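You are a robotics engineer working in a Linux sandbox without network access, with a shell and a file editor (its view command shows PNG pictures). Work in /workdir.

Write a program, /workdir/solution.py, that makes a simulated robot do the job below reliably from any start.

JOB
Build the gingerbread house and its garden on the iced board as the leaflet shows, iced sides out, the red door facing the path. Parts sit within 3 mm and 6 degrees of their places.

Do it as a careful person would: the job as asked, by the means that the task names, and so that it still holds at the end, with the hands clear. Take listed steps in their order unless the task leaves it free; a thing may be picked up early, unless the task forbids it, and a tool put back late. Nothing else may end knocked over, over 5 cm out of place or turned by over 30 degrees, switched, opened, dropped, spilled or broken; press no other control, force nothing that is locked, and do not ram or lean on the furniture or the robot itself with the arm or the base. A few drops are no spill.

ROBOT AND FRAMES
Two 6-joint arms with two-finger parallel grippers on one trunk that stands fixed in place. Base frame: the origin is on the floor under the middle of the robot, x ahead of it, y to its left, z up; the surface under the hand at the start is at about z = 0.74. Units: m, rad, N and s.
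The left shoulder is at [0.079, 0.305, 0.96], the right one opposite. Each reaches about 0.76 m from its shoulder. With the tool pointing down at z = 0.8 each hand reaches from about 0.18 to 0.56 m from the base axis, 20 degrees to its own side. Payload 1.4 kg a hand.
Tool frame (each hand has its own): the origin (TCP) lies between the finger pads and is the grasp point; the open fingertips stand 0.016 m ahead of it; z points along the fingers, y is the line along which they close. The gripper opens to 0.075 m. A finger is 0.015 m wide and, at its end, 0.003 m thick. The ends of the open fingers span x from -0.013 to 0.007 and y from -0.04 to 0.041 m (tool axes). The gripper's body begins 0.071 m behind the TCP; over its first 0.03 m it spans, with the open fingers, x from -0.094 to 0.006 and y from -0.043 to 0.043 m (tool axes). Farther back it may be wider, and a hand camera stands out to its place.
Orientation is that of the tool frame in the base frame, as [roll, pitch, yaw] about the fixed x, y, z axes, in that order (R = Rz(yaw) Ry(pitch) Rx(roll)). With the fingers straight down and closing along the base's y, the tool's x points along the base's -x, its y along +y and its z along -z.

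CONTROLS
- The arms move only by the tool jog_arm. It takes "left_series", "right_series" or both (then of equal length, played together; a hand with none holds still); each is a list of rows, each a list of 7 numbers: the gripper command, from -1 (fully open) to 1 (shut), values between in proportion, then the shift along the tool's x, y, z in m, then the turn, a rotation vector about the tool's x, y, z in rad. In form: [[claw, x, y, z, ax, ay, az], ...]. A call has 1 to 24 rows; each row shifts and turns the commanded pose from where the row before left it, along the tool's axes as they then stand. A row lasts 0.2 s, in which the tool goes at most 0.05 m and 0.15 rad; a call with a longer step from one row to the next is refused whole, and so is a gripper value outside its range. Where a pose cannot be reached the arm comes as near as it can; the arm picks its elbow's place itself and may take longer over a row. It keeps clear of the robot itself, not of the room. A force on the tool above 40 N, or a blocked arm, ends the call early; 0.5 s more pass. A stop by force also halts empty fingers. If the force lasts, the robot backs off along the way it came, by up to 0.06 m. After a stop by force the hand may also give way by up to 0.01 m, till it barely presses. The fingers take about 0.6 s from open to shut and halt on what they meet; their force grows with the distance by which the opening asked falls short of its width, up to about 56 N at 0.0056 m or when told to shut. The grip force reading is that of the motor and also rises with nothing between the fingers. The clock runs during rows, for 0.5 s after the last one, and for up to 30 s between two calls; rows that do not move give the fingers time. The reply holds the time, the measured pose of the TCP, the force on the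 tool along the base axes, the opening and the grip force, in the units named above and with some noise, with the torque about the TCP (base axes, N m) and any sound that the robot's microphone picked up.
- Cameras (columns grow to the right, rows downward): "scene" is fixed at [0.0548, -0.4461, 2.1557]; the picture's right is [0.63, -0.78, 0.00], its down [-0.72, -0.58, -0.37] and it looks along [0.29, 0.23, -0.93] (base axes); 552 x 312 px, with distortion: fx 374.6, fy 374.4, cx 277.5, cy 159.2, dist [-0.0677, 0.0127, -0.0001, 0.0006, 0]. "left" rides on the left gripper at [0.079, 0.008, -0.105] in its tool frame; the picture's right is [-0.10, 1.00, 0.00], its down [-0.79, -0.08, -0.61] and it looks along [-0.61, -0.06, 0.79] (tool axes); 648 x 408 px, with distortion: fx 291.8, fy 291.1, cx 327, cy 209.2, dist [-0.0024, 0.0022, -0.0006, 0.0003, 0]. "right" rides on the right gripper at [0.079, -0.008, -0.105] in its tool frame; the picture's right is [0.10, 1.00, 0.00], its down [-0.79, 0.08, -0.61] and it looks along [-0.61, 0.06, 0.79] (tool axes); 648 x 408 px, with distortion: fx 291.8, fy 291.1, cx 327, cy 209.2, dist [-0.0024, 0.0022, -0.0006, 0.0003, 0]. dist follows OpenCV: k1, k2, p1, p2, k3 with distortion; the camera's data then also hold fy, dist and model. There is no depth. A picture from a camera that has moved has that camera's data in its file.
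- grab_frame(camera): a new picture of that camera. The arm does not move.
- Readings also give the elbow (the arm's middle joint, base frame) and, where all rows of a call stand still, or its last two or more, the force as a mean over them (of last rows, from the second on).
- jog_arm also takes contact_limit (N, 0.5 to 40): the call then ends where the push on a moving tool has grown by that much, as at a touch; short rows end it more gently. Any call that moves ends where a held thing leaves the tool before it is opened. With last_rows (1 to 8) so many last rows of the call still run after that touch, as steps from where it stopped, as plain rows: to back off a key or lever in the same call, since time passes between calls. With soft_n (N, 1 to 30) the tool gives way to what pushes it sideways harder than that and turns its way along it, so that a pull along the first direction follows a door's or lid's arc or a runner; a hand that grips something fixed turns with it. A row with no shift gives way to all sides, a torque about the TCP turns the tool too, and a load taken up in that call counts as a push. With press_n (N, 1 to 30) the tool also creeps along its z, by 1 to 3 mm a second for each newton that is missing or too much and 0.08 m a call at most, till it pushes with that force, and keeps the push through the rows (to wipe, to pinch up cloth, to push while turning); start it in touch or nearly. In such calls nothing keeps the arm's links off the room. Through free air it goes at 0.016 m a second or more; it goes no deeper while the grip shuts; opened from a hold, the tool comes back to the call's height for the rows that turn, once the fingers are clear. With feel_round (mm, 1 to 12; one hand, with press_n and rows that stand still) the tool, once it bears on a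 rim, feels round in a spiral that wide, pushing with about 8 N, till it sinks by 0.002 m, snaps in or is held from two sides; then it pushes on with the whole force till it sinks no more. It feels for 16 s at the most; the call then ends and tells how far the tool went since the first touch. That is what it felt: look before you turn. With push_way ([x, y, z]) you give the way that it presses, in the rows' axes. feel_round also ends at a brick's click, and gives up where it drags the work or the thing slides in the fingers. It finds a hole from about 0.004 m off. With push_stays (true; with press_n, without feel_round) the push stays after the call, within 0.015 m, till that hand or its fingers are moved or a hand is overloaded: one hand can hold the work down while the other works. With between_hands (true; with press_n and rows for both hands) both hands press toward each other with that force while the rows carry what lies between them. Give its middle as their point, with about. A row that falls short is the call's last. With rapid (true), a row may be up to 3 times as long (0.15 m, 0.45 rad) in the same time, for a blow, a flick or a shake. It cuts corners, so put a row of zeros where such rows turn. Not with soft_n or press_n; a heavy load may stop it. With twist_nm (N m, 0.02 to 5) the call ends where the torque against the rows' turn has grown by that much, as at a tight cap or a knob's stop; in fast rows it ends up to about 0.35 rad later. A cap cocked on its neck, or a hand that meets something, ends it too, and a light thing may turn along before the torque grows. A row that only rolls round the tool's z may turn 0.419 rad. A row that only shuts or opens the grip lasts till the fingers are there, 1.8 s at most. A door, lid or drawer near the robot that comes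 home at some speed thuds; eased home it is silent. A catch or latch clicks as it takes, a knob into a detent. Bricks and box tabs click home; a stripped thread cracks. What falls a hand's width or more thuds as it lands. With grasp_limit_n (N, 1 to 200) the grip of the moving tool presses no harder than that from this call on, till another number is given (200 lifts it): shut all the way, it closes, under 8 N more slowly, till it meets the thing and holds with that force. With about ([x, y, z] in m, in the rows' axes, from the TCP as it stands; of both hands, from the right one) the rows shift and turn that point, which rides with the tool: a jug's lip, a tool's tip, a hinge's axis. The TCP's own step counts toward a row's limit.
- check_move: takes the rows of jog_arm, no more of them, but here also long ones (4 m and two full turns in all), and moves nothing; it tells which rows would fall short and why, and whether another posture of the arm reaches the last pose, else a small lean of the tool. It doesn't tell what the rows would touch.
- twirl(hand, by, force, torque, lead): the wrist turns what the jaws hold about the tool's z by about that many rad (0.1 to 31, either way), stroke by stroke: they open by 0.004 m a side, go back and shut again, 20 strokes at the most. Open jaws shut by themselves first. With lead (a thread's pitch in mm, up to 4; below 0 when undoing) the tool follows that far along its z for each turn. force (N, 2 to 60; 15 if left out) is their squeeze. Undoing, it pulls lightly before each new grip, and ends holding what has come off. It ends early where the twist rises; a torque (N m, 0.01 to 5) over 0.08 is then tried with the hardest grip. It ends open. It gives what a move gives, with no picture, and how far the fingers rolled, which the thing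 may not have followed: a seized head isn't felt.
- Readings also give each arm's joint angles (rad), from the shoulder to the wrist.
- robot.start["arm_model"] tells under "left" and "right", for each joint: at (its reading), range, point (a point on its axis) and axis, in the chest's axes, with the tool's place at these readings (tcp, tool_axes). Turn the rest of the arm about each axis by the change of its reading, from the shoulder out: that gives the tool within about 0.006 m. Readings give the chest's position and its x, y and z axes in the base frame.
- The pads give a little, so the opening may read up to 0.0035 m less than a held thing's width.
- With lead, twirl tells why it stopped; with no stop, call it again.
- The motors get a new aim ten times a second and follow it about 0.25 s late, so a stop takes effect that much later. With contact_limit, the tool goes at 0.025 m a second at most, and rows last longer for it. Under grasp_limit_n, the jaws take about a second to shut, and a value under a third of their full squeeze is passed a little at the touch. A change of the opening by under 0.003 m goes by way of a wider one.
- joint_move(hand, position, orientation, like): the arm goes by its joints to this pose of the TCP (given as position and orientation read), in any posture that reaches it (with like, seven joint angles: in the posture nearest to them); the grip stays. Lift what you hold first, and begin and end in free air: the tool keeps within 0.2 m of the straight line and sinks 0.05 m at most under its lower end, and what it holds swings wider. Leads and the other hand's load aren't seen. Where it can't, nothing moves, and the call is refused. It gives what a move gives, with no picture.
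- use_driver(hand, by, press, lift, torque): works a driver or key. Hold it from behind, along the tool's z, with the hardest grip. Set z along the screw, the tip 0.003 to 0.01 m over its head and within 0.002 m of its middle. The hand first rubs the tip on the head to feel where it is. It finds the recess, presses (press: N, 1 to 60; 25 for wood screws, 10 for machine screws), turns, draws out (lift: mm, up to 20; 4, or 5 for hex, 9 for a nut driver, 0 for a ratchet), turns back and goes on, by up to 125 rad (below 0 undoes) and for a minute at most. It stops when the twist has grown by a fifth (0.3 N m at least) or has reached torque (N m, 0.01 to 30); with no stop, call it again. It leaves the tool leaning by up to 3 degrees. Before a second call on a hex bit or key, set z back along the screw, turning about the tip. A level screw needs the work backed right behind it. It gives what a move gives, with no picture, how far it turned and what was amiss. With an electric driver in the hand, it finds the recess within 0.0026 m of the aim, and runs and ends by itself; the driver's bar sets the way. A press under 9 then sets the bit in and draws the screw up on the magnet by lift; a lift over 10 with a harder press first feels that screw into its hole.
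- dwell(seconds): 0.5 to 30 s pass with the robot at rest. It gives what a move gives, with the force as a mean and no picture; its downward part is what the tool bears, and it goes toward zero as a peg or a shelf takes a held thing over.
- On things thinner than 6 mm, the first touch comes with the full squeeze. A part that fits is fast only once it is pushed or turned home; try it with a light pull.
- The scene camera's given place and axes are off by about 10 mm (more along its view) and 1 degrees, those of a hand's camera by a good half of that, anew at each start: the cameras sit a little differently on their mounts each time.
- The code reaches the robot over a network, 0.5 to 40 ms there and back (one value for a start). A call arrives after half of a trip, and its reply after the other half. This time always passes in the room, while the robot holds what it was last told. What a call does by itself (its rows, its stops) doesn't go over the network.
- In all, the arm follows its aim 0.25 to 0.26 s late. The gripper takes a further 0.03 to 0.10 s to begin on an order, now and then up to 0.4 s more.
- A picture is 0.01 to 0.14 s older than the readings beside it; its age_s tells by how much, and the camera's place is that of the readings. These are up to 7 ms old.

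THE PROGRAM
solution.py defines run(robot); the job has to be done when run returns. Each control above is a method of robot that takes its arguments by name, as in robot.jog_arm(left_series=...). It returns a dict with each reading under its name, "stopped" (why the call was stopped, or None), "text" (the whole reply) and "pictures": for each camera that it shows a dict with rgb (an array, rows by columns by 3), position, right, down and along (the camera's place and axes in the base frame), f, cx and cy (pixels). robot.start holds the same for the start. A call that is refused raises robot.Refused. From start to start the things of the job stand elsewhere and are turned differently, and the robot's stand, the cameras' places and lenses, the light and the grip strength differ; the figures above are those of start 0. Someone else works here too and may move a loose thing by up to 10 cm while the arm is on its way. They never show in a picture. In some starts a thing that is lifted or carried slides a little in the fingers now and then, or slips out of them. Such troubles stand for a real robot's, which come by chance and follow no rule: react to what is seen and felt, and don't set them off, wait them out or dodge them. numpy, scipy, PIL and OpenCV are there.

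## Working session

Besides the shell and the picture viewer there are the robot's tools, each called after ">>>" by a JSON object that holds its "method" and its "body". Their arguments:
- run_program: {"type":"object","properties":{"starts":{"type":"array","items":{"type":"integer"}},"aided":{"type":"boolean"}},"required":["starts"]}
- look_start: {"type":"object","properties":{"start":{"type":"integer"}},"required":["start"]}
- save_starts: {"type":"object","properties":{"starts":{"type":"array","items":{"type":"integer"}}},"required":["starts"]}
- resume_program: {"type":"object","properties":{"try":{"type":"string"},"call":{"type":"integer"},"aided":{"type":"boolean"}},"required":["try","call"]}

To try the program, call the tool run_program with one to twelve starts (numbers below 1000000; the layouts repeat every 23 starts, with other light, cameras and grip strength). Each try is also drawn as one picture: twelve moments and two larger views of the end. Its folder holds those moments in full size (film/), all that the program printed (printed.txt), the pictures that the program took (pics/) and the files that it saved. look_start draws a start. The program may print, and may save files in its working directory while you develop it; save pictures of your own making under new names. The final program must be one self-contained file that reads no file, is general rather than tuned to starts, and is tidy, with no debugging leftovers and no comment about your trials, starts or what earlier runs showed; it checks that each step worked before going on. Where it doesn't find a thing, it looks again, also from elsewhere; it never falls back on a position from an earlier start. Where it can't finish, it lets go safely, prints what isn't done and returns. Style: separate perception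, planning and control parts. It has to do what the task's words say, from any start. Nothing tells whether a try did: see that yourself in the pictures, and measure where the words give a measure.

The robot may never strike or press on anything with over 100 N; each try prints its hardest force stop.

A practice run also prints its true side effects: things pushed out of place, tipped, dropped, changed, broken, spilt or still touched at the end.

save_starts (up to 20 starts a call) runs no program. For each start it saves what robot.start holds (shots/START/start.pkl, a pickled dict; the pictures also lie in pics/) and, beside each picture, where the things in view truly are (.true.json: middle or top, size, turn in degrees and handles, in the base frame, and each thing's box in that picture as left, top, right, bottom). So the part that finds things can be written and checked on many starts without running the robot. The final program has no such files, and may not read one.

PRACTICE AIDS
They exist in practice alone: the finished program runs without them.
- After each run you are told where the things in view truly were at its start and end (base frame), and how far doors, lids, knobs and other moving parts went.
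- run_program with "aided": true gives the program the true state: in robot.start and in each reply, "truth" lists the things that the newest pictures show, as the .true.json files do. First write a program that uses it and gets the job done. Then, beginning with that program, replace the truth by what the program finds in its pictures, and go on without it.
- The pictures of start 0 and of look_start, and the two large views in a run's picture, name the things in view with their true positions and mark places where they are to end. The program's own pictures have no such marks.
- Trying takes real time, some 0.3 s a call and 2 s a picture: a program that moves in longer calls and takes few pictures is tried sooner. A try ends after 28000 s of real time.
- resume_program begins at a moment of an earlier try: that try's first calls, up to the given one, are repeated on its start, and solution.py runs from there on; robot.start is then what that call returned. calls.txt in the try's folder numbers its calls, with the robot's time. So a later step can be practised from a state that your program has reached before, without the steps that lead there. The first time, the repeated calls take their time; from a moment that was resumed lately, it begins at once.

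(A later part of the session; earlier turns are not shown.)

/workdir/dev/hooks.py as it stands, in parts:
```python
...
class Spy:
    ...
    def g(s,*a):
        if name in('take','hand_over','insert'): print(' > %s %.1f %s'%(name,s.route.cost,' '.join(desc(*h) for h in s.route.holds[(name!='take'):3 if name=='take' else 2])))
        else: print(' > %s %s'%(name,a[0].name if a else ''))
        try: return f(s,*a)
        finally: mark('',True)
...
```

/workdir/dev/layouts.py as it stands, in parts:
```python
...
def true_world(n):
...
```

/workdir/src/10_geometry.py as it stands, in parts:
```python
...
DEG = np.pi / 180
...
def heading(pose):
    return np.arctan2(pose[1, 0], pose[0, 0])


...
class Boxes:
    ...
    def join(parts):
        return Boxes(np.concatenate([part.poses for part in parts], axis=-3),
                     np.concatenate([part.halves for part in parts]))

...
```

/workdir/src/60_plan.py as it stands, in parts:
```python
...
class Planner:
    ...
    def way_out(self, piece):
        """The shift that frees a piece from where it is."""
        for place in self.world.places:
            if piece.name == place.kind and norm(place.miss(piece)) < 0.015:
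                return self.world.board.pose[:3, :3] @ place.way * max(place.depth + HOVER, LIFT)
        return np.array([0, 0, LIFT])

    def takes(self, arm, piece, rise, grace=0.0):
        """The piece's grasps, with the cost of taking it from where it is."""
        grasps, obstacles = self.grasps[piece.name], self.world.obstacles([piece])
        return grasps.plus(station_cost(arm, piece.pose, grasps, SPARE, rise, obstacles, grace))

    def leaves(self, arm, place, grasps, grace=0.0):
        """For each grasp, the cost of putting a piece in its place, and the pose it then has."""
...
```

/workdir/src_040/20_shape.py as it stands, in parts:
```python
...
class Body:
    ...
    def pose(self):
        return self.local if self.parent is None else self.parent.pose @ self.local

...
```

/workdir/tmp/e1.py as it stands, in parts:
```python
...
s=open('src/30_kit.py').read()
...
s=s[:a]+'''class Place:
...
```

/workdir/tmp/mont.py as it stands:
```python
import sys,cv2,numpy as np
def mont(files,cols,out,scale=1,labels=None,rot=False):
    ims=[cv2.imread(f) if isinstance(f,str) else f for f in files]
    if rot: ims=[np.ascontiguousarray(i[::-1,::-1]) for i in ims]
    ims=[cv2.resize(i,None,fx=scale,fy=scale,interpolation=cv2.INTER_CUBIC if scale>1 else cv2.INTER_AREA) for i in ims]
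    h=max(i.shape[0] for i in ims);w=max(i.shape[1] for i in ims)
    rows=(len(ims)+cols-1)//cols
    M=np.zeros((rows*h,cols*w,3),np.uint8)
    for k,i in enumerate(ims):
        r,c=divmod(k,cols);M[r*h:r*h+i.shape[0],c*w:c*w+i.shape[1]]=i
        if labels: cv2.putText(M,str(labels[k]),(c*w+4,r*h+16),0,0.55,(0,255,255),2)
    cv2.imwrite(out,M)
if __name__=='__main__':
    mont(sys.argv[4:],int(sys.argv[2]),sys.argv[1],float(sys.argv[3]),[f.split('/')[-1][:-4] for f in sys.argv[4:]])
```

```bash
cd /workdir; cat src/80_task.py
```

```text
# ============================================================================
# The task
# ============================================================================

PADS = np.array([(0, 0, 0.012), (0.007, 0, -0.02), (-0.03, 0, -0.02)])
NUDGED = np.array([0.002, 0.002, 0, 0, 0, 0.01])
SHIFTED = 0.008  # a thing that is found this far off calls for a new plan
SETBACK = 2.5    # and so does a step that turns out this much costlier
PROBES = [0.0004 * np.sqrt(max(k - 2, 0)) * np.array([np.cos(2.4 * k), np.sin(2.4 * k)]) for k in range(18)]


class Seating:
    """How a held piece stands to the pose in which it is to be let go; in the axes of the support."""

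    def __init__(self, arm, place, pose):
        self.arm, self.piece, self.place, self.pose = arm, arm.held, place, pose
        self.planned = pose @ inverse(arm.held.local)
        self.cameras = [arm]

    def tool(self, height, aside=0.0):
        """The tool pose for this height along the way in; a round piece keeps the roll it has."""
        roll = offset(self.pose, self.planned @ self.piece.local)[3] if self.piece.name == "stick" else 0.0
        return (self.place.support.pose @ shifts(self.place.way * height + aside)
                @ self.pose @ turn(x=roll) @ inverse(self.piece.local))

    def misses(self):
        joints = JOINTS[self.piece.name]
        return apply(inverse(self.place.support.pose) @ self.piece.pose, joints) - apply(self.pose, joints)

    def height(self):
        return (self.misses() @ self.place.way).mean()

    def sideways(self):
        return self.misses().mean(axis=0) - self.place.way * self.height()


class Builder:
    def __init__(self, robot):
        self.start = robot.start
        self.world = World(robot.start)
        self.eyes = Eyes(robot, self.world)
        self.planner = Planner(self.world)
        self.drives = {arm: Drive(robot, self.world, arm) for arm in self.world.arms}
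        self.poor_posts = []
        self.adjustments = collections.Counter()

    # Getting about

    def go(self, arm, posture):
        """Take the arm to a posture; the other one makes way if it must."""
        world, other = self.world, self.world.other(arm)
        in_the_way = arm.boxes(posture).gap(other.boxes(), 0.07) < 0.07 and not other.held
        path = None if in_the_way else find_path(world, arm, posture)
        if path is None:
            aside = find_path(world, other, REST)
            if aside is not None:
                self.drives[other].travel(aside)
            path = find_path(world, arm, posture)
        if path is None:
            raise Stuck("no free way for the %s arm" % arm.name)
        self.drives[arm].travel(path)

    def tour(self, spot, distance, arms=None):
        """Yield one view of a spot after another, each from somewhere else."""
        world = self.world
        for arm in arms or sorted(world.arms, key=lambda arm: -arm.side * spot[1]):
            for posture in overviews(world, arm, spot, distance) if arm.held is None else ():
                with contextlib.suppress(Stuck):
                    self.go(arm, posture)
                    if arm.opening < 0.06:
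                        self.drives[arm].jaws(FULL_OPENING)
                    yield self.eyes.view(arm)

    # Finding things

    def survey(self):
        """Find the board, the racks and the leaflet, and learn how the arms err."""
        world, eyes = self.world, self.eyes
        overhead = View(self.start["pictures"]["scene"], world.overhead, [])
        for body in [world.board] + world.racks + [world.leaflet]:
            eyes.find(overhead, body)
        for arm in world.arms:
            eyes.calibrate(arm, arm.sight)
        for arm in world.arms[::-1]:
            self.locate(world.board, [arm])
            for rack in world.racks:
                if rack in world.unknown or rack.pose[1, 3] * arm.side > 0:
                    self.locate(rack)
            self.go(arm, REST)
        if world.leaflet in world.unknown:
            eyes.find(eyes.view(), world.leaflet)

    def locate(self, body, arms=None):
        """Measure the board or a rack with a hand's camera; if it is not there, search for it."""
        world, eyes, members = self.world, self.eyes, self.world.on(body)
        if body not in world.unknown:
            for view in itertools.islice(self.tour(body.middle, 0.3, arms), 2):
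                if eyes.match([view], members, members, ROUGH, 0.6, 80) or eyes.find(view, body):
                    return
        for arm in world.arms:
            self.go(arm, REST)
        spots = [(0.5, y, TABLE_Z) for y in (0, 0.33, -0.33)]
        if eyes.find(eyes.view(), body):
            spots.insert(0, body.middle)
        for spot in spots:
            for view in itertools.islice(self.tour(np.array(spot), 0.33), 2):
                if eyes.find(view, body):
                    return
        raise Stuck("the %s is nowhere to be seen" % body.name)

    def search(self, piece):
        """Find a piece that has fallen or been moved."""
        world, eyes = self.world, self.eyes
        below = np.r_[piece.middle[:2], TABLE_Z]
        for spot in [below] + [np.array((0.45, y, TABLE_Z)) for y in (0, 0.33, -0.33)]:
            for view in itertools.islice(self.tour(spot, 0.28), 3):
                standing_ = [body for body in world.things() if body is not world.leaflet]
                eyes.match([view], standing_, standing_, NORMAL)
                if eyes.find_stray([view], piece):
                    return
        raise Stuck("the %s is nowhere to be seen" % piece.name)

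    def sees(self, arm, piece, stages, share=0.5):
        """Measure a piece that is to be taken, along with what it stands on."""
        world, support = self.world, piece.parent
        members = world.on(support) if support else [piece]
        if support in world.racks:
            world.belief.loosen(support, NUDGED)
        return self.eyes.match([self.eyes.view(arm)], members, members, stages, share)

    def watch(self, arm, others, tools):
        """Post the free hand where it sees the arm's piece at the last of these tool poses."""
        world, piece, watcher = self.world, arm.held, self.world.other(arm)
        keep_out = Boxes.join([arm.boxes()] + [arm.boxes(arm.solve(tool)) for tool in tools])
        with arm.supposed(arm.solve(tools[-1])):
            postures = viewpoint(world, watcher, piece, others, JOINTS[piece.name], keep_out,
                                 0.1 * sharpness(world, arm, piece, others), self.poor_posts)
        for posture in postures[:8]:
            path = find_path(world, watcher, posture)
            if path is not None:
                self.drives[watcher].travel(path)
                if watcher.opening < 0.06:
                    self.drives[watcher].jaws(FULL_OPENING)
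                return [arm, watcher]
        return [arm]

    def track(self, piece, cameras, others, stages):
        return self.eyes.track([self.eyes.view(arm) for arm in cameras], piece, others, stages)

    def confirm(self, piece, cameras, others):
        """Make sure how a piece sits in the fingers after it was carried."""
        if not self.track(piece, cameras, others, NORMAL):
            self.poor_posts.append(cameras[-1].camera.pose[:3, 3])
            raise Stuck("the %s cannot be made out in the fingers" % piece.name)

    # Taking and passing

    def close_in(self, arm, piece, grasp, look):
        """From the stand-off, bring the open fingers round a piece and grip it."""
        drive = self.drives[arm]
        if not look(NORMAL):
            raise Stuck("the %s hand does not see the %s" % (arm.name, piece.name))
        drive.settle(piece.pose @ grasp.poses @ shift(z=-STAND_OFF), PADS, 0.002, 2)
        drive.glide(piece.pose @ grasp.poses @ shift(z=-0.003))
        if look(FINE) and drive.settle(piece.pose @ grasp.poses, PADS, 0.0012, 5) < 0.004:
            if drive.pinch(grasp.widths):
                return self.hold(arm, piece, grasp)
            drive.jaws(grasp.openings)
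            self.world.jostle(piece, IN_HAND, arm.tool.pose)
        drive.glide(arm.tool.pose @ shift(z=-STAND_OFF), pace=0.008)
        raise Stuck("the %s hand missed the %s" % (arm.name, piece.name))

    def hold(self, arm, piece, grasp):
        """The fingers have centred the piece between them."""
        aside = offset(grasp.poses, inverse(piece.pose) @ arm.tool.pose) * (1, 0, 1, 0, 1, 0)
        piece.parent, piece.local = arm.tool, inverse(grasp.poses @ nudge(aside))
        arm.held, arm.width = piece, float(grasp.widths)
        self.world.jostle(piece, IN_HAND, arm.tool.pose)

    def let_go(self, arm):
        drive, arm.held = self.drives[arm], None
        drive.jaws(opening_to_leave(self.world, arm))
        drive.glide(arm.tool.pose @ shift(z=-STAND_OFF), pace=0.008, free=False)

    def grip(self, arm, piece, grasp):
        """Grip a piece where it stands; returns False if it is found to have moved."""
        world, drive, support = self.world, self.drives[arm], piece.parent
        planned = piece.pose @ grasp.poses
        self.go(arm, look_out(world, arm, planned @ shift(z=-STAND_OFF), support or piece))
        drive.prepare(grasp.openings)
        if not self.sees(arm, piece, NORMAL, 0.58) and support in world.racks:
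            self.locate(support)
            drive.prepare(grasp.openings)
        if misfit(planned, piece.pose @ grasp.poses, PADS) > SHIFTED:
            return False
        self.go(arm, arm.solve(piece.pose @ grasp.poses @ shift(z=-STAND_OFF)))
        self.close_in(arm, piece, grasp, lambda stages: self.sees(arm, piece, stages))
        return True

    def take(self, arm, piece, grasp):
        drive, way_out = self.drives[arm], self.planner.way_out(piece)
        if self.grip(arm, piece, grasp):
            lifted = shifts(way_out) @ arm.tool.pose
            drive.glide(lifted, pace=0.006, free=False)
            drive.settle(lifted, PADS, 0.006, 2)

    def hand_over(self, giver, grasp):
        piece, taker = giver.held, self.world.other(giver)
        fingers = taker.fingers + giver.fingers
        postures = self.planner.meeting(giver, grasp)
        if not postures:
            raise Stuck("the hands cannot meet")
        self.go(giver, postures[0])
        planned = present_grasp(giver)
        self.confirm(piece, self.watch(giver, giver.fingers, [giver.tool.pose])[-1:], fingers)

        def still_fits():
            return (self.planner.passing_cost(giver, present_grasp(giver), grasp)
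                    < self.planner.passing_cost(giver, planned, grasp) + SETBACK)

        def look(stages):
            return (self.track(piece, [taker, giver], fingers, stages) or stages is FINE) and still_fits()

        if not still_fits():
            return
        self.drives[taker].prepare(grasp.openings)
        self.go(taker, taker.solve(piece.pose @ grasp.poses @ shift(z=-STAND_OFF - 0.01)))
        self.close_in(taker, piece, grasp, look)
        self.let_go(giver)

    # Putting in place

    def post_watch(self, seating, *heights):
        tools = [seating.tool(0) @ shift(z=-STAND_OFF)] + [seating.tool(height) for height in heights]
        seating.cameras = self.watch(seating.arm, self.world.on(seating.place.support), tools)

    def measure(self, seating):
        self.track(seating.piece, seating.cameras, self.world.on(seating.place.support), FINE)
        self.note("seen", seating.misses())

    def insert(self, arm, place):
        """Put the held piece in its place, unless it turns out to sit too badly in the fingers."""
        world, drive = self.world, self.drives[arm]
        costs, poses = self.planner.leaves(arm, place, present_grasp(arm), GRACE)
        seating = Seating(arm, place, poses[0])

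        def still_fits():
            return self.planner.leaves(arm, place, present_grasp(arm), GRACE)[0][0] <= costs[0] + SETBACK

        hovers = np.array([seating.tool(place.depth + gap) for gap in (0.04, 0.03, 0.02, 0.012)])
        if misfit(arm.tool.pose, hovers[-1], PADS) > 0.03:
            hovers = arm.solve(hovers)
            self.go(arm, hovers[np.argmax(np.minimum(margin(hovers), 0.05)
                                          + np.minimum(arm.boxes(hovers).gap(world.obstacles()), 0.005))])
        self.post_watch(seating, 0, place.mouth)
        self.confirm(arm.held, seating.cameras, world.on(place.support))
        if not still_fits():
            return
        drive.glide(seating.tool(seating.height()), seating.tool(place.mouth + HOVER + 0.002), pace=0.006)
        self.measure(seating)
        if self.lower(seating, still_fits):
            self.centre(seating)
            return self.release(seating)
        self.back_out(seating, place.depth + 2 * HOVER - seating.height())
        if still_fits():
            self.poor_posts.append(seating.cameras[-1].camera.pose[:3, 3])
            raise Stuck("the %s does not go in" % place.name)

    def lower(self, seating, still_fits):
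        """Try the piece lightly, again and again, until it sinks in; tell whether it did."""
        place, drive = seating.place, self.drives[seating.arm]
        aside, blocks = np.zeros(3), 0
        while blocks < len(PROBES) and still_fits():
            level, probe = seating.height(), PROBES[blocks] @ [np.cross((0, 1, 0), place.way), (0, 1, 0)]
            aim = max(min(level, place.mouth + 0.004) - 0.011, 0.0 if place.drop else -0.003)
            drive.glide(seating.tool(level, aside + probe), seating.tool(aim, aside + probe), pace=0.004, free=False)
            self.note("peck", seating.misses())
            if seating.height() < 0.003 or seating.height() > aim + 0.0045 and blocks % 2:
                self.measure(seating)
            if seating.height() < 0.0016 + 0.0001 * blocks + 0.2 * place.drop:
                return True
            if seating.height() > aim + 0.0045:
                blocks += 1
                aside = np.clip(aside - 0.5 * (seating.sideways() - probe), -0.002, 0.002)
                self.back_out(seating, HOVER)
            else:
                aside = 0 * aside
        return False

    def back_out(self, seating, by):
        way = seating.place.support.pose[:3, :3] @ seating.place.way
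        self.drives[seating.arm].glide(shifts(0.004 * way) @ seating.arm.tool.pose,
                                       seating.tool(seating.height() + by), pace=0.007)

    def centre(self, seating):
        """Shift a piece that has room to all sides to the middle of its place."""
        for _ in range(4 if seating.place.loose else 0):
            if norm(seating.sideways()) < 0.001:
                break
            self.drives[seating.arm].glide(seating.tool(0), pace=0.003, free=False)
            self.measure(seating)

    def release(self, seating):
        world, piece, place = self.world, seating.piece, seating.place
        sunk = -place.way * (place.drop + seating.height()) * bool(place.drop)
        piece.attach(place.support)
        piece.local = shifts(sunk) @ piece.local
        world.jostle(piece, 2 * SEATED)
        place.piece = piece
        self.let_go(seating.arm)
        if place.support is world.board:
            shares = self.eyes.review([self.eyes.view(arm) for arm in seating.cameras])
            self.note("placed", place.miss(piece)[None])
            if piece not in shares or min(shares.values()) < 0.4 or any(map(self.is_crooked, world.places)):
                self.inspect()

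    def adjust(self, place):
        """Set a piece true that is down in its place, without lifting it."""
        world, piece = self.world, place.piece
        self.adjustments[place] += 1
        arm, grasps = min(((arm, self.planner.takes(arm, piece, np.zeros(3), GRACE)) for arm in world.arms),
                          key=lambda choice: choice[1].costs.min())
        if grasps.costs.min() < 12 and self.grip(arm, piece, grasps[grasps.costs.argmin()]):
            poses, held = place.poses(), inverse(place.support.pose) @ piece.pose
            seating = Seating(arm, place, poses[np.abs(poses - held).sum(axis=(1, 2)).argmin()])
            try:
                self.post_watch(seating, 0)
                self.measure(seating)
                self.drives[arm].glide(seating.tool(0), pace=0.003, free=False)
                self.measure(seating)
                self.centre(seating)
            finally:
                self.release(seating)

    def note(self, word, misses):
        pass

    # Checking

    def is_crooked(self, place):
        return (place.piece is not None and self.adjustments[place] < 3
                and not place.holds(place.piece, 0.0024 if place.loose else 0.003))

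    def inspect(self):
        """Look the work over from both sides, and free each place whose piece is not in it."""
        world, best = self.world, {}
        for arm in world.arms:
            for view in itertools.islice(self.tour(world.board.middle + (0, 0, 0.04), 0.24, [arm]), 1):
                for piece, share in self.eyes.review([view]).items():
                    best[piece] = max(best.get(piece, 0), share)
            self.go(arm, REST)
        for piece, share in best.items():
            if share < 0.35:
                world.lose(piece)
            else:
                world.claim(piece)

    # The order of things

    def plan(self, place):
        """The cheapest route for a piece to this place, from where things are now."""
        world, planner = self.world, self.planner
        for arm in world.arms:
            if arm.held:
                return planner.route(arm.held, place, [(arm, present_grasp(arm))])
        placed = [other.piece for other in world.places]
        free = [piece for piece in world.pieces if piece.name == place.kind and piece not in placed]
        free = [piece for piece in free if piece.parent not in world.racks] or free
        return min((planner.route(piece, place, [(arm, planner.takes(arm, piece, planner.way_out(piece)))
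                                                 for arm in world.arms])
                    for piece in free), key=lambda route: route.cost)

    def advance(self, place):
        """Do the next thing that brings a piece nearer to this place."""
        route = self.route = self.plan(place)
        if not np.isfinite(route.cost):
            raise Stuck("no way to bring the %s to its place" % place.name)
        arm, grasp = route.holds[0]
        try:
            if arm.held is None:
                self.take(arm, route.piece, grasp)
            elif len(route.holds) > 1:
                grasp = route.holds[1][1]
                self.hand_over(arm, grasp)
            else:
                self.insert(arm, place)
        except Stuck:
            self.planner.shun(route.piece, grasp)
            raise

    def recover(self):
        """After a mishap, settle which hand holds what."""
        world = self.world
        for arm in world.arms:
            self.drives[arm].regain()
            piece, other = arm.held, world.other(arm)
            if piece and arm.squeeze < HOLDING:
                arm.held = None
                if other.held is piece:
                    piece.attach(other.tool)
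                else:
                    world.lose(piece)
        for arm in world.arms:
            if arm.held and arm.held.parent is not arm.tool:
                self.let_go(arm)

    def held(self):
        return next((arm.held for arm in self.world.arms if arm.held), None)

    def next_place(self):
        """The first place, in the leaflet's order, that there is work to do for."""
        held = self.held()
        return next((place for place in self.world.places if (
            place.piece is None and place.kind == held.name if held else
            place.piece is None or self.is_crooked(place))), None)

    def step(self, place):
        """Do the next thing for a place; with none left, look whether all is well."""
        world = self.world
        missing = [body for body in [world.board] + world.racks + world.pieces if body in world.unknown]
        if missing:
            (self.search if missing[0] in world.pieces else self.locate)(missing[0])
        elif place is None:
            self.inspect()
            return self.next_place() is None
        elif place.piece is None:
            self.advance(place)
        else:
            self.adjust(place)
        return False

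    def build(self):
        mishaps = collections.Counter()
        with contextlib.suppress(Stuck):
            self.survey()
        for _ in range(150):
            place = self.next_place()
            try:
                if self.step(place):
                    return
            except Stuck as mishap:
                print("Trying again: %s." % mishap)
                mishaps[place] += 1
                with contextlib.suppress(Stuck):
                    self.recover()
                if mishaps[place] > 7:
                    return

    def tidy_up(self):
        """Put back what is still in a hand, and take both hands clear."""
        for _ in range(8):
            with contextlib.suppress(Stuck):
                self.recover()
                if self.held():
                    self.advance(self.world.homes[self.held()])
        for arm in self.world.arms:
            with contextlib.suppress(Stuck):
                self.go(arm, REST)

    def undone(self):
        return [place.name for place in self.world.places if place.piece is None or not place.holds(place.piece)]


def run(robot):
    builder = Builder(robot)
    builder.build()
    builder.tidy_up()
    undone = builder.undone()
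    print("Not done: %s." % ", ".join(undone) if undone else "The house and its garden are built.")
```

```bash
cd /workdir; cat tmp/k8.py; cat dev/layouts.py; cat dev/hooks.py; cat dev/x5.py; cat dev/x1.py; cat dev/build.py
```

```text
exec(open('/workdir/dev/lib.py').read());exec(open('/workdir/dev/layouts.py').read())
PL=None;thin=sys.argv[1]=='thin'
for n in map(int,sys.argv[2:]):
    W=true_world(n)
    if PL is None:
        PL=Planner(W)
        if thin: PL.grasps={k:g[g.widths<0.012] for k,g in PL.grasps.items()}
    PL.world=W;line=[];t=time.time()
    for pl in W.places:
        P=[p for p in W.pieces if p.name==pl.kind and p.parent is not W.board]
        R=min((PL.route(p,pl,[(a,PL.takes(a,p,PL.way_out(p))) for a in W.arms]) for p in P),key=lambda r:r.cost);p=R.piece
        line.append('%4.1f:%-7s'%(R.cost,''.join(a.name[0].upper() if g.widths>0.012 else a.name[0] for a,g in R.holds)));p.parent=W.board;p.local=pl.pose
    print('%2d'%n,W.board.pose[:2,3],*[l[:9] for l in line],'%.0fs'%(time.time()-t),flush=True)
BOARDS={}
def true_world(n):
    st=start_of(n);W=World(st);T=truth_of(n);F=pickle.load(open('/workdir/tmp/found_all.pkl','rb'))[n]
    for r in W.racks: x,y,a=T[r.name];r.local=shift(x,y,RACK_Z)@turn(z=a*DEG)
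    err=np.mean([F[r.name][:2,3]-r.local[:2,3] for r in W.racks if r.name in F],axis=0)
    if 'board' in T: b=T['board'][:2]
    else:
        b=F['board'][:2,3]-err if 'board' in F else np.array([0.555,-0.05])
        b=(0.505+round((b[0]-0.505)/0.05)*0.05,round(b[1]/0.05)*0.05)
    W.board.local=shift(*b,BOARD_Z)@FACING
    W.unknown=[]
    if 'leaflet' in F: W.leaflet.local=shift(*(-err),0)@F['leaflet']
    else: W.unknown=[W.leaflet]
    return W

# ---- development hooks (not part of the final program) ----
import pickle,time,zlib,base64,traceback
np.set_printoptions(precision=2,suppress=True,linewidth=190)
class Spy:
    def __init__(s,robot):
        s.robot=robot;s.start=robot.start;s.Refused=robot.Refused;s.n=0;s.log=[];s.truth=robot.start.get('truth');s.pics=0;s.t=0
    def __getattr__(s,name):
        f=getattr(s.robot,name)
        def call(**kw):
            s.n+=1;r=f(**kw)
            if r.get('truth'): s.truth=r['truth']
            s.t=r.get('time',s.t)
            k={a:b for a,b in r.items() if a!='pictures'}
            k['pictures']={c:{a:b for a,b in p.items() if a!='rgb'} for c,p in (r.get('pictures') or {}).items()}
            for c,p in (r.get('pictures') or {}).items(): p['call']=s.n+CALL0;p['cam']=c;s.pics+=1
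            s.log.append((name,kw,k))
            if r.get('stopped'): print('  !! call',s.n+CALL0,'STOPPED',r['stopped'])
            for line in r.get('text','').split('\n'):
                if any(w in line.lower() for w in ('sound','heard','thud','click','crack','short','reach','clear')) and name!='check_move': print('  !! call',s.n+CALL0,line[:300])
            return r
        return call
CALL0=0;SPY=None;B=None;FITS=[];STATES={}
def all_bodies(W): return [W.overhead,W.board,W.leaflet]+W.racks+W.pieces+[b for a in W.arms for b in [a.tool,a.camera]+a.fingers]
def get_state(B):
    W=B.world;L=all_bodies(W);T=L+[a.flaws for a in W.arms];ix=lambda b:None if b is None else T.index(b)
    plain=lambda o:{k:copy.deepcopy(v) for k,v in vars(o).items() if isinstance(v,(np.ndarray,float,int,bool,np.floating))}
    return dict(bodies=[(b.local.copy(),ix(b.parent)) for b in L],unknown=[ix(b) for b in W.unknown],slots=[(ix(t),r) for t,r in W.belief.slots.items()],cov=W.belief.covariance.copy(),
      arms=[(plain(a),a.flaws.values.copy(),ix(a.held),plain(B.drives[a])) for a in W.arms],places=[ix(p.piece) for p in W.places])
def set_state(B,S):
    W=B.world;L=all_bodies(W);T=L+[a.flaws for a in W.arms];at_=lambda i:None if i is None else T[i]
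    for b,(l,p) in zip(L,S['bodies']): b.local=l.copy();b.parent=at_(p)
    W.unknown=[T[i] for i in S['unknown']];W.belief.slots={T[i]:r for i,r in S['slots']};W.belief.covariance=S['cov'].copy()
    for a,(p,f,h,d) in zip(W.arms,S['arms']): vars(a).update(copy.deepcopy(p));a.flaws.values=f.copy();a.held=at_(h);vars(B.drives[a]).update(copy.deepcopy(d))
    for p,i in zip(W.places,S['places']): p.piece=at_(i)
def mark(tag='',quiet=False):
    STATES[SPY.n+CALL0]=get_state(B)
    if not quiet: print('== call %d t=%.0f real=%.0f %s'%(SPY.n+CALL0,SPY.t,time.time()-T0,tag),flush=True)
_V=View.__init__
def _vi(s,picture,camera,bodies): _V(s,picture,camera,bodies);s.call=(picture.get('call',0),camera.name.split()[0])
View.__init__=_vi
_F=Fit.__init__;STAGE={ROUGH:'R',NORMAL:'N',FINE:'F'}
def _fi(s,belief,views,wanted,stages=NORMAL):
    L=all_bodies(B.world) if B else None
    if B: S=get_state(B);S['cov']=S['cov'][np.triu_indices(len(S['cov']))].astype(np.float32)
    if B: FITS.append(dict(state=S,views=[v.call for v in views],wanted=[L.index(b) for b in wanted],stages=stages))
    _F(s,belief,views,wanted,stages)
    if not B: return
    ag=['%s %d/%.2f'%(b.name,*s.agreement([b])) for b in wanted if s.agreement([b])[0]>10]
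    mv=['%s %.1f/%.0f'%(b.name,norm(p[:3])*1e3,norm(p[3:])*1e3) for b,p in zip(s.free,s.step.reshape(-1,6)) if norm(p[:3])>7e-4 or norm(p[3:])>0.012]
    LAST[0]=('   fit%d %s %s: %s | %s'%(len(FITS)-1,STAGE.get(stages,'?'),' '.join('%d%s'%(c,n[0]) for c,n in FITS[-1]['views']),', '.join(ag),', '.join(mv)))
    if VERBOSE: print(LAST[0])
Fit.__init__=_fi
LAST=[''];_M=Eyes.match
def _ma(s,*a,**k):
    r=_M(s,*a,**k)
    if not r: print('   REJECTED' if VERBOSE else 'REJ'+LAST[0])
    return r
Eyes.match=_ma
_G=Drive.glide
def _gl(s,*goals,**k):
    goal=goals[-1];e0=goal[:3,3]-s.arm.tool.pose[:3,3];q0=s.arm.joints;want=s.arm.solve(goal)-s.arm.solve(s.arm.tool.pose)
    r=_G(s,*goals,**k);e=s.arm.tool.pose[:3,3]-goal[:3,3]
    if VERBOSE>1: print('   glide%d %s by %s left %s rot %.0f | dq %s miss %s'%(SPY.n+CALL0,s.arm.name[0],np.round(e0*1e3,1),np.round(e*1e3,1),norm(offset(goal,s.arm.tool.pose)[3:])*1e3,np.round(want*1e3).astype(int),np.round((s.arm.joints-q0-want)*1e3).astype(int)))
    return r
Drive.glide=_gl
def _note(s,word,m):
    arm=next((a for a in s.world.arms if a.held),None)
    c=m.mean(axis=0)*1e3;d=(m[-1]-m[0])*500
    print(' %s%s(%.1f %.1f %.1f%s)'%(word[0] if word!='placed' else word,SPY.n+CALL0 if word!='hover' else '',*c,'' if norm(d)<.5 else ' ~%.1f'%norm(d)),end='\n' if word=='placed' else '' if word!='peck' else 'F%.0f'%norm(SPY.log[-1][2][arm.name+'_force']))
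Builder.note=_note
_P=Drive.pinch
def _pi(s,w):
    r=_P(s,w)
    if not r or w>0.011 or not 3.5<s.arm.squeeze<11: print('   %d pinch %s %.1f -> %.1f mm %.1f N'%(SPY.n+CALL0,s.arm.name,w*1e3,s.arm.opening*1e3,s.arm.squeeze))
    return r
Drive.pinch=_pi
def _wrap(name):
    f=getattr(Builder,name)
    def g(s,*a):
        if name in('take','hand_over','insert'): print(' > %s %.1f %s'%(name,s.route.cost,' '.join(desc(*h) for h in s.route.holds[(name!='take'):3 if name=='take' else 2])))
        else: print(' > %s %s'%(name,a[0].name if a else ''))
        try: return f(s,*a)
        finally: mark('',True)
    setattr(Builder,name,g)
for _n in ('take','hand_over','insert','search','locate','inspect','adjust'): _wrap(_n)
_T=Eyes.track
def _tr(s,views,piece,*a):
    l0=piece.local;n=len(FITS);r=_T(s,views,piece,*a);d=offset(inverse(l0),inverse(piece.local))*1e3
    if not r: print('   TRACK FAILED',LAST[0])
    elif norm(d[:3])>3 or norm(d[3:])>60: print('   SLID fit%d'%n,np.round(d).astype(int))
    return r
Eyes.track=_tr
_CH=Builder.inspect
def _ch(s):
    had=[p for p in s.world.places if p.piece];_CH(s)
    print('   misses',' '.join('%s(%.1f %.1f %.1f)'%(p.name,*p.miss(p.piece)*1e3) for p in s.world.places if p.piece))
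    for p in had:
        if not p.piece: print('   UNPLACED',p.name,LAST[0])
Builder.inspect=_ch
_RV=Eyes.review
def _rv(s,views):
    r=_RV(s,views)
    if not r or min(r.values())<0.55: print('   REVIEW',LAST[0])
    return r
Eyes.review=_rv
VERBOSE=1;STATE=None
def desc(a,g):
    P=g.poses;v=lambda x:''.join('%+d'%round(10*c) for c in x);return '%s(w%.0f %.0f,%.0f z%s y%s c%.1f)'%(a.name[0],g.widths*1e3,P[0,3]*1e3,P[2,3]*1e3,v(P[:3,2]),v(P[:3,1]),g.costs)
def run(robot):
    global SPY,B,T0
    T0=time.time();SPY=Spy(robot)
    import sys,io
    out=sys.stdout;buf=sys.stdout=io.StringIO()
    try: _run(robot)
    finally:
        sys.stdout=out;t=buf.getvalue();open('notes.txt','w').write(t)
        keep=[l[:150] for l in t.split('\n') if any(w in l for w in ('Trying','SLID','UNPLACED','MISSING','!!','Error','end;','FAILED'))]
        print('\n'.join(keep[:6]+keep[6:][-5:]))
def _run(robot):
    global B
    if STATE:
        SPY.start,state=pickle.loads(zlib.decompress(base64.b64decode(STATE)));SPY.t=robot.start.get('time',0)
        for p in SPY.start['pictures'].values(): p['rgb']=np.zeros(p['rgb'],np.uint8)
    START=dict(SPY.start,pictures={c:dict(p,rgb=p['rgb'].shape) for c,p in SPY.start['pictures'].items()})
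    B=Builder(SPY)
    if STATE: set_state(B,state)
    try: main(B)
    except Exception: print(traceback.format_exc())
    mark('end; pictures %d'%SPY.pics)
    print('MISSING',B.undone(),'cpu %.0f'%time.process_time())
    open('log.pkl','wb').write(zlib.compress(pickle.dumps(dict(log=SPY.log,fits=FITS,states=STATES,call0=CALL0,start=START))))
_RL=Builder.release
def _rl(s,seating): _RL(s,seating);mark(seating.place.name)
Builder.release=_rl
def main(B):
    W=B.world;B.survey();arm=W.arms[0];D=B.drives[arm];rng=np.random.default_rng(1)
    def cmd(ask,limit):
        r=SPY.jog_arm(left_series=[[1-ask/37.5,0,0,0,0,0,0]],grasp_limit_n=limit)
        for a in W.arms: a.take_reading(r)
        D.grip=1-ask/37.5
        return r['left_grip_width']*1e3,r['left_finger_force'],'crash' in r['text']
    for p,ask,lim in ((W.pieces[0],65.4,8.5),(W.pieces[1],65.4,8.5)):
        G=B.planner.takes(arm,p,np.array([0,0,0.025]));G=G[G.widths>0.06]
        if not np.isfinite(G.costs.min()): print('Trying none');continue
        g=G[G.costs.argmin()]
        def pinch(w):
            out=[];D.jaws(0.075)
            for k in range(24):
                x=cmd(ask,lim);out.append('%.0f'%x[1]+('X' if x[2] else ''))
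                cmd(75,lim)
                if x[2]: break
                if k%4==3: B.sees(arm,p,FINE)
                D.settle(p.pose@g.poses@shifts(rng.uniform(-1,1,3)*(0.001,0.001,0.0015)),PADS,0.0005,1);D.jaws(0.075)
            cmd(75,200)
            print('Trying ask',ask,' '.join(out));return False
        D.pinch=pinch
        with contextlib.suppress(Stuck): B.grip(arm,p,g)
VERBOSE=0

def main(B):
    if STATE: B.survey=lambda:None
    B.build();B.tidy_up()
VERBOSE=0
"""build.py EXPERIMENT [TRY CALL] : writes solution.py with hooks; build.py final"""
import sys,glob,pickle,zlib,base64
s=''.join(open(f).read() for f in sorted(glob.glob('/workdir/src/*.py')))
if sys.argv[1]!='final':
    s+=open('/workdir/dev/hooks.py').read()+open('/workdir/dev/'+sys.argv[1]+'.py').read()
    if len(sys.argv)>2:
        L=pickle.loads(zlib.decompress(open('/workdir/runs/%s/log.pkl'%sys.argv[2],'rb').read()));c=int(sys.argv[3])
        st=L.get('start')
        if st is None:
            st=pickle.load(open('/workdir/shots/%s/start.pkl'%sys.argv[2].split('start')[1],'rb'))
            for p in st['pictures'].values(): p['rgb']=p['rgb'].shape
        s+='\nCALL0=%d\nSTATE=%r\n'%(c,base64.b64encode(zlib.compress(pickle.dumps((st,L['states'][c])))).decode())
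compile(s,'solution.py','exec');open('/workdir/solution.py','w').write(s);print(len(s.split('\n')),'lines')
```

View /workdir/start0/pics/000_scene.png

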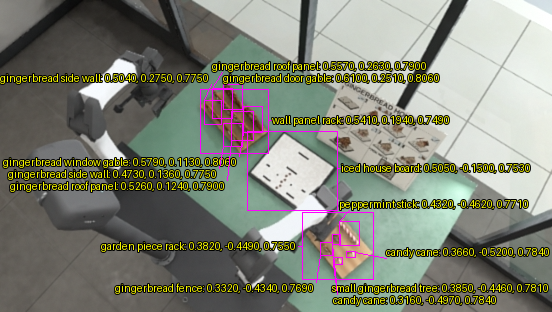

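```bash
cd /workdir; nproc; cat > tmp/k9.py <<'E'
exec(open('/workdir/dev/lib.py').read());exec(open('/workdir/dev/layouts.py').read())
PL=None
for n in range(23):
    W=true_world(n)
    if PL is None:
        PL=Planner(W);PL.grasps={k:g[g.widths<0.012] for k,g in PL.grasps.items()}
    PL.world=W;line=[]
    for pl in W.places[:6]:
        P=[p for p in W.pieces if p.name==pl.kind and p.parent is not W.board];p=P[0]
        if 'wall' not in pl.name:
            line.append('%s T %s L %s'%(pl.name[:1]+pl.name.split()[1][0],'/'.join('%4.1f'%min(PL.takes(a,p,PL.way_out(p)).costs.min(),99) for a in W.arms),'/'.join('%4.1f'%min(99,(PL.leaves(a,pl,PL.grasps[p.name])[0]+PL.grasps[p.name].costs).min()) for a in W.arms)))
        p.parent=W.board;p.local=pl.pose
    r=W.racks[0].pose
    print('%2d b%.2f,%5.2f r%.2f,%5.2f,%4.0f'%(n,*W.board.pose[:2,3],*r[:2,3],heading(r)/DEG+90),'|'.join(line).replace('99.0','  - '),flush=True)
E
python3 tmp/k9.py
```

```text
2
 0 b0.51,-0.15 r0.54, 0.19, -13 bg T   - / 0.4 L  7.9/ 1.9|fg T   - /  -  L  0.6/ 0.3|lr T  0.4/  -  L  2.4/ 0.3|rr T  0.4/ 0.8 L  2.4/ 2.8
 1 b0.56,-0.05 r0.57, 0.31,  14 bg T   - /  -  L   - /  - |fg T   - /  -  L  0.3/ 0.3|lr T  0.5/  -  L  2.3/ 0.4|rr T  0.4/  -  L  2.3/ 2.8
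 2 b0.51,-0.10 r0.47, 0.25,  11 bg T  0.4/  -  L  0.7/ 0.6|fg T  0.4/  -  L  0.3/ 0.3|lr T  0.3/  -  L  2.3/ 0.3|rr T  0.3/ 5.0 L  2.3/ 2.8
 3 b0.56, 0.00 r0.46, 0.33, -18 bg T  0.3/ 0.4 L   - /  - |fg T  0.3/  -  L  0.3/ 0.3|lr T  0.3/  -  L  2.2/ 0.4|rr T  0.3/ 0.7 L  2.7/ 2.7
 4 b0.51,-0.15 r0.55, 0.17,  -6 bg T   - / 0.8 L   - / 1.9|fg T   - /  -  L  0.4/ 0.3|lr T  0.6/  -  L  2.4/ 0.3|rr T  0.4/ 1.0 L  2.4/ 2.8
 5 b0.51, 0.00 r0.52, 0.36,  28 bg T  0.9/  -  L  0.4/ 0.5|fg T  0.4/  -  L  0.3/ 0.3|lr T  0.3/  -  L  2.0/ 0.3|rr T  0.3/  -  L  2.8/ 3.0
 6 b0.51, 0.00 r0.57, 0.33,  20 bg T   - /  -  L  0.6/ 0.4|fg T   - /  -  L  0.3/ 0.3|lr T  0.4/  -  L  2.0/ 0.3|rr T  0.4/  -  L  2.8/ 3.0
 7 b0.56, 0.05 r0.55, 0.37, -26 bg T  0.3/ 5.1 L   - /  - |fg T  0.3/  -  L  0.3/ 0.3|lr T  0.4/  -  L  2.0/ 0.5|rr T  0.3/ 1.7 L  2.8/ 2.3
 8 b0.51, 0.00 r0.45, 0.35,   5 bg T  0.4/  -  L  0.4/ 0.4|fg T  0.3/  -  L  0.3/ 0.3|lr T  0.3/  -  L  2.0/ 0.3|rr T  0.3/ 6.0 L  2.8/ 3.0
 9 b0.51, 0.00 r0.60, 0.35,  10 bg T   - /  -  L  0.5/ 0.4|fg T   - /  -  L  0.3/ 0.3|lr T   - /  -  L  2.0/ 0.3|rr T   - /  -  L  2.8/ 3.0
10 b0.51,-0.05 r0.58, 0.28, -12 bg T   - /  -  L  1.9/ 0.4|fg T   - /  -  L  0.3/ 0.3|lr T  1.7/  -  L  2.5/ 0.3|rr T   - /  -  L  2.6/ 2.8
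11 b0.51, 0.05 r0.50, 0.40,   1 bg T  0.6/  -  L  0.5/ 0.6|fg T  0.3/  -  L  0.3/ 0.3|lr T  0.3/  -  L  1.0/ 0.4|rr T  0.3/  -  L  2.9/ 2.5
12 b0.51,-0.05 r0.38, 0.28,  16 bg T  0.3/ 1.1 L  0.6/ 0.5|fg T  0.3/  -  L  0.3/ 0.3|lr T  0.2/  -  L  2.5/ 0.3|rr T  0.3/ 0.9 L  2.6/ 2.8
13 b0.51,-0.05 r0.46, 0.30,  25 bg T  0.4/  -  L  0.6/ 0.4|fg T  0.3/  -  L  0.3/ 0.3|lr T  0.3/  -  L  2.5/ 0.3|rr T  0.3/  -  L  2.6/ 2.8
14 b0.51,-0.05 r0.40, 0.27,  -7 bg T  0.4/ 0.3 L  0.6/ 0.4|fg T  0.3/ 1.5 L  0.3/ 0.3|lr T  0.3/  -  L  2.5/ 0.3|rr T  0.3/ 0.6 L  2.6/ 2.8
15 b0.51,-0.05 r0.39, 0.29,   8 bg T  0.4/ 0.4 L  0.6/ 0.4|fg T  0.4/  -  L  0.3/ 0.3|lr T  0.2/  -  L  2.5/ 0.3|rr T  0.3/ 0.8 L  2.6/ 2.8
16 b0.56,-0.15 r0.49, 0.18, -23 bg T  0.7/ 0.3 L   - /  - |fg T  0.3/ 0.7 L  0.6/ 0.3|lr T  0.3/13.6 L  2.2/ 0.4|rr T  0.3/ 0.4 L  2.2/ 2.8
17 b0.56,-0.10 r0.52, 0.23,  16 bg T  0.8/  -  L   - /  - |fg T  0.3/  -  L  1.1/ 0.3|lr T  0.3/  -  L  2.2/ 0.4|rr T  0.4/  -  L  2.2/ 2.7
18 b0.51,-0.05 r0.52, 0.27,  22 bg T  0.7/  -  L  1.9/ 0.5|fg T  0.3/  -  L  0.3/ 0.3|lr T  0.3/  -  L  2.5/ 0.3|rr T  0.3/  -  L  2.6/ 2.8
19 b0.56,-0.05 r0.41, 0.27, -15 bg T  0.4/ 0.2 L   - /  - |fg T  0.3/ 1.1 L  0.3/ 0.3|lr T  0.3/  -  L  2.3/ 0.4|rr T  0.2/ 0.6 L  2.3/ 2.8
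20 b0.51,-0.10 r0.56, 0.23, -10 bg T   - / 1.4 L  5.6/ 0.6|fg T   - /  -  L  0.3/ 0.3|lr T  0.8/  -  L  2.3/ 0.3|rr T  0.7/ 3.7 L  2.3/ 2.8
21 b0.51,-0.05 r0.37, 0.28, -19 bg T  0.3/ 0.2 L  0.6/ 0.5|fg T  0.3/ 0.7 L  0.3/ 0.3|lr T  0.3/  -  L  2.5/ 0.3|rr T  0.2/ 0.4 L  2.6/ 2.8
22 b0.51,-0.10 r0.42, 0.25,  12 bg T  0.4/ 0.9 L  0.7/ 0.7|fg T  0.3/  -  L  0.3/ 0.3|lr T  0.3/  -  L  2.3/ 0.3|rr T  0.3/ 0.9 L  2.3/ 2.8
```

```bash
cd /workdir; cat dev/grip.py; cat > tmp/g1.py <<'E'
import pickle,zlib,sys,numpy as np
L=pickle.loads(zlib.decompress(open('runs/%s/log.pkl'%sys.argv[1],'rb').read()))
t0=0;last={};out=[]
for i,(n,kw,r) in enumerate(L['log']):
    t=r.get('time',t0)
    for s in('left','right'):
        k=s+'_series'
        if k in kw:
            a=(1-kw[k][-1][0])*37.5
            if abs(last.get(s,-1)-a)>1e-6:
                out.append('%d%s %.1f>%.1f/%.0fN/%.2fs%s'%(i+1,s[0],a,r[s+'_grip_width']*1e3,r[s+'_finger_force'],t-t0-0.2*(len(kw[k])-1),' X' if 'crash' in r['text'] else ''))
            last[s]=a
    t0=t
print(' | '.join(out[int(sys.argv[2]):int(sys.argv[3])]))
E
python3 tmp/g1.py 043_start45 0 90; echo; for r in 041_start23 041_start34 041_start39; do python3 tmp/g1.py $r 0 400 | tr '|' '\n' | grep -B4 -m1 X | tr '\n' '|'; echo; done
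```

```text
"""grip.py RUN c0 c1 : asked opening, readings"""
import sys,pickle,zlib,glob,numpy as np
L=pickle.loads(zlib.decompress(open(sorted(glob.glob('/workdir/runs/%s*'%sys.argv[1]))[0]+'/log.pkl','rb').read()))
for c in range(int(sys.argv[2]),int(sys.argv[3])+1):
    n,kw,k=L['log'][c-1-L['call0']]
    if n!='jog_arm': print(c,n,kw);continue
    key=next(a for a in kw if 'series' in a);s=key.split('_')[0];R=np.array(kw[key])
    print(c,s,'t%.1f rows %d'%(k['time'],len(R)),'ask %.1f->%.1f'%((1-R[0,0])*37.5,(1-R[-1,0])*37.5),'move',np.round(R[:,1:4].sum(0)*1e3,1),'w %.1f F %.1f'%(k[s+'_grip_width']*1e3,k[s+'_finger_force']),k[s+'_force'],k['stopped'] or '')
1r 75.0>75.1/0N/8.10s | 6l 75.0>75.1/0N/0.80s | 14r 0.0>0.2/42N/1.10s | 15r 24.8>24.8/0N/1.00s | 22r 0.0>0.0/42N/1.00s | 23r 24.8>25.1/0N/1.00s

 78r 36.7>36.7/0N/1.30s | 84l 0.0>0.2/41N/1.10s | 85l 75.0>75.0/0N/1.30s | 92l 66.4>66.7/4N/0.90s | 93l 65.4>65.4/0N/1.00s X |
 55l 75.0>74.7/0N/1.00s | 65r 36.7>36.6/0N/1.30s | 71l 0.0>0.0/45N/1.10s | 72l 75.0>74.8/0N/1.20s | 79l 66.4>66.8/0N/1.60s X |
 45r 36.7>36.7/0N/0.90s | 50r 75.0>74.7/0N/1.00s | 52r 0.0>0.0/41N/1.30s | 53r 75.0>74.7/0N/1.10s | 63r 66.4>66.8/0N/1.30s X |
```

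```bash
cd /workdir; for r in 042_start23 042_start26 042_start34 042_start47 042_start50; do echo "== $r"; python3 tmp/g1.py $r 0 400 | tr '|' '\n' | grep -v '/0N/[0-9.]*s *$' | grep -v ' 0.0>' | sed 's/^ *[0-9]*//' | tr -d '\n' | cut -c1-2200; echo; done
```

```text
== 042_start23
l 62.0>66.6/4N/1.40s l 62.0>66.9/5N/1.30s l 62.0>66.8/5N/1.30s l 62.0>66.7/6N/1.30s l 62.0>66.7/5N/1.40s l 62.0>66.6/9N/1.40s l 62.0>66.5/7N/1.80s l 62.0>67.0/4N/1.30s l 62.0>66.5/10N/1.30s l 62.0>66.4/11N/1.40s l 62.0>66.8/11N/1.30s l 62.0>66.6/7N/1.10s l 62.0>66.3/15N/1.30s l 62.0>66.5/15N/1.30s l 62.0>66.5/14N/1.40s l 62.0>66.6/12N/1.30s l 62.0>66.4/17N/1.30s 

== 042_start26
l 62.0>66.7/7N/1.90s l 62.0>66.7/5N/1.10s l 62.0>66.7/7N/1.90s l 62.0>66.8/4N/1.30s l 62.0>66.5/9N/1.30s l 62.0>67.0/4N/1.30s l 62.0>66.1/9N/1.30s l 62.0>66.4/7N/1.90s l 62.0>66.4/7N/1.90s l 62.0>66.6/7N/1.80s l 62.0>66.2/12N/1.80s l 62.0>66.1/13N/1.30s l 62.0>66.1/14N/1.30s l 62.0>66.2/13N/1.30s l 62.0>65.9/13N/1.30s l 62.0>66.2/11N/1.30s l 62.0>66.1/17N/1.30s 

== 042_start34
l 62.0>66.7/4N/1.40s l 62.0>62.0/0N/2.10s X 

== 042_start47
l 62.0>66.3/6N/2.00s l 62.0>66.6/4N/1.30s l 62.0>66.5/8N/1.40s l 62.0>66.7/4N/1.30s l 62.0>66.4/7N/1.60s l 62.0>66.7/4N/1.30s l 62.0>66.5/8N/1.40s l 62.0>66.3/7N/1.90s l 62.0>66.2/12N/1.40s l 62.0>66.7/6N/1.50s l 62.0>66.1/12N/1.30s l 62.0>66.2/12N/1.40s l 62.0>66.3/12N/1.30s l 62.0>66.2/12N/1.40s l 62.0>66.3/12N/1.30s l 62.0>66.3/14N/1.30s l 62.0>66.1/19N/1.20s 

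== 042_start50
l 62.0>66.8/4N/1.20s l 62.0>66.6/5N/1.30s l 62.0>66.7/5N/1.10s l 62.0>66.4/6N/1.20s l 62.0>66.7/5N/1.10s l 62.0>66.9/5N/1.20s l 62.0>66.4/9N/1.30s l 62.0>66.6/7N/2.10s l 62.0>66.3/22N/1.10s l 62.0>66.4/7N/1.80s l 62.0>66.1/13N/1.30s l 62.0>66.2/13N/1.40s l 62.0>66.1/13N/1.50s l 62.0>66.2/14N/1.40s l 62.0>66.0/14N/1.50s l 62.0>66.4/10N/1.30s l 62.0>66.2/16N/1.40s 
```

```bash
cd /workdir; for r in 043_start23 044_start23 044_start34 044_start50; do echo "== $r"; python3 tmp/g1.py $r 0 400 | tr '|' '\n' | grep -v '/0N/[0-9.]*s *$' | grep -v ' 0.0>' | sed 's/^ *[0-9]*[lr]//' | tr -d '\n' | cut -c1-1500; echo; done; ls runs | grep -E '^04[2-4]'; cat runs/043_start45/notes.txt | cut -c1-700 | head -20; cat runs/043_start23/notes.txt | cut -c1-700 | head
```

```text
== 043_start23
 8.4>10.2/13N/0.80s  8.4>10.3/11N/0.90s  8.4>9.9/29N/0.90s  8.4>10.2/14N/0.90s  8.4>10.4/11N/1.10s  8.4>9.6/30N/1.30s  8.4>10.4/13N/1.00s  8.4>10.2/10N/0.90s  8.4>10.0/31N/1.20s  8.4>10.3/14N/1.00s  8.4>10.3/10N/1.10s  8.4>10.0/30N/1.40s  8.4>10.2/13N/0.70s  8.4>10.6/10N/1.00s  8.4>10.2/28N/1.30s  8.4>10.3/14N/1.00s  8.4>10.0/29N/1.00s  8.4>10.1/14N/0.90s  8.4>9.9/31N/1.10s  8.4>10.5/13N/1.00s  8.4>10.0/29N/1.00s  8.4>10.3/13N/0.90s  8.4>9.9/28N/0.90s 

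== 044_start23
 65.4>66.4/15N/0.90s  65.4>66.3/13N/0.90s  75.0>75.0/0N/0.90s X  65.4>66.2/15N/1.10s  75.0>74.8/0N/1.00s X 

== 044_start34
 65.4>66.5/10N/1.10s  65.4>66.3/14N/1.00s  75.0>74.8/0N/0.90s X  65.4>66.1/14N/1.10s  75.0>75.1/0N/1.00s X 

== 044_start50
 65.4>66.5/9N/1.10s  65.4>66.4/15N/0.90s  65.4>66.2/14N/1.00s  65.4>66.3/14N/1.00s  65.4>66.2/14N/0.90s  65.4>66.6/15N/1.00s  65.4>62.6/0N/1.20s X  65.4>66.0/14N/1.00s  65.4>66.2/14N/0.90s  65.4>66.0/14N/1.00s  65.4>66.6/15N/1.00s  65.4>66.3/15N/1.00s  65.4>66.2/14N/1.00s  65.4>66.2/14N/1.00s  65.4>66.4/14N/1.00s  65.4>66.4/14N/1.00s  65.4>66.1/22N/1.20s  65.4>66.1/22N/1.20s  65.4>66.5/14N/1.10s  65.4>66.1/14N/0.90s  65.4>66.1/14N/0.90s  65.4>66.1/14N/0.90s  65.4>66.3/8N/1.80s  65.4>66.1/14N/1.10s  65.4>66.1/14N/0.90s  65.4>66.0/14N/0.90s  65.4>66.5/15N/1.10s  65.4>66.2/22N/1.10s  65.4>66.2/20N/1.10s  65.4>66.5/22N/1.10s  65.4>65.9/14N/1.10s 

042_start23
042_start26
042_start34
042_start47
042_start50
043_start23
043_start45
044_start23
044_start34
044_start50
REJ   fit3 R 0s: leaflet 134/0.43 | leaflet 22.3/103
REJ   fit4 R 0s: leaflet 151/0.30 | scene camera 0.7/2, leaflet 14.7/82
REJ   fit5 R 0s: leaflet 142/0.35 | leaflet 35.1/87
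 > locate board
 > locate garden rack
 > locate board
 > locate panel rack
REJ   fit14 N 18r: garden rack 299/0.11, tall tree 118/0.27, small tree 70/0.39, fence 68/0.18, fence 141/0.22, cane 145/0.04, cane 42/0.12, stick 320/0.12 | right hand 4.5/6, garden rack 5.3/3
pitch 0 
pitch 30 
== call 36 t=68 real=52 end; pictures 10
MISSING ['back gable', 'front gable', 'left wall', 'right wall', 'left roof', 'right roof', 'ridge', 'left cane', 'right cane', 'left tree', 'right tree', 'left fence', 'right fence'] cpu 11
REJ   fit4 N 0l: left finger 145/0.32, left finger 136/0.62 | left camera 12.0/9
 > locate board
 > locate garden rack
 > locate board
 > locate panel rack
pitch 0 2.6:9.9/28 2.9:10.3/13 3.7:10.5/13 4.2:10.0/29 4.6:9.9/31 5.1:10.1/14 6.3:10.0/29 7.2:10.3/14 7.3:10.2/13 7.5:10.2/28 7.7:10.6/10 8.3:10.0/30 8.7:10.3/14 8.7:10.3/10 9.6:10.0/31 10.4:10.2/10 11.0:10.2/14 11.1:9.6/30 11.1:10.4/11 11.6:10.4/13 11.7:10.2/13 11.9:10.3/11 12.4:9.9/29
REJ   fit38 F 145r: garden rack 362/0.23, tall tree 12/0.17, small tree 129/0.09, fence 145/0.06, fence 207/0.20, cane 100/0.13, cane 184/0.16, stick 248/0.15 | right hand 0.8/2, garden rack 1.9/7
pitch 30 
== call 146 t=168 real=123 end; pictures 33
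MISSING ['back gable', 'front gable', 'left wall', 'right wall', 'left roof', 'right roof', 'ridge', 'left cane', 'right cane', 'left tree', 'right tree', 'left fence', 'right fence'] cpu 14
```

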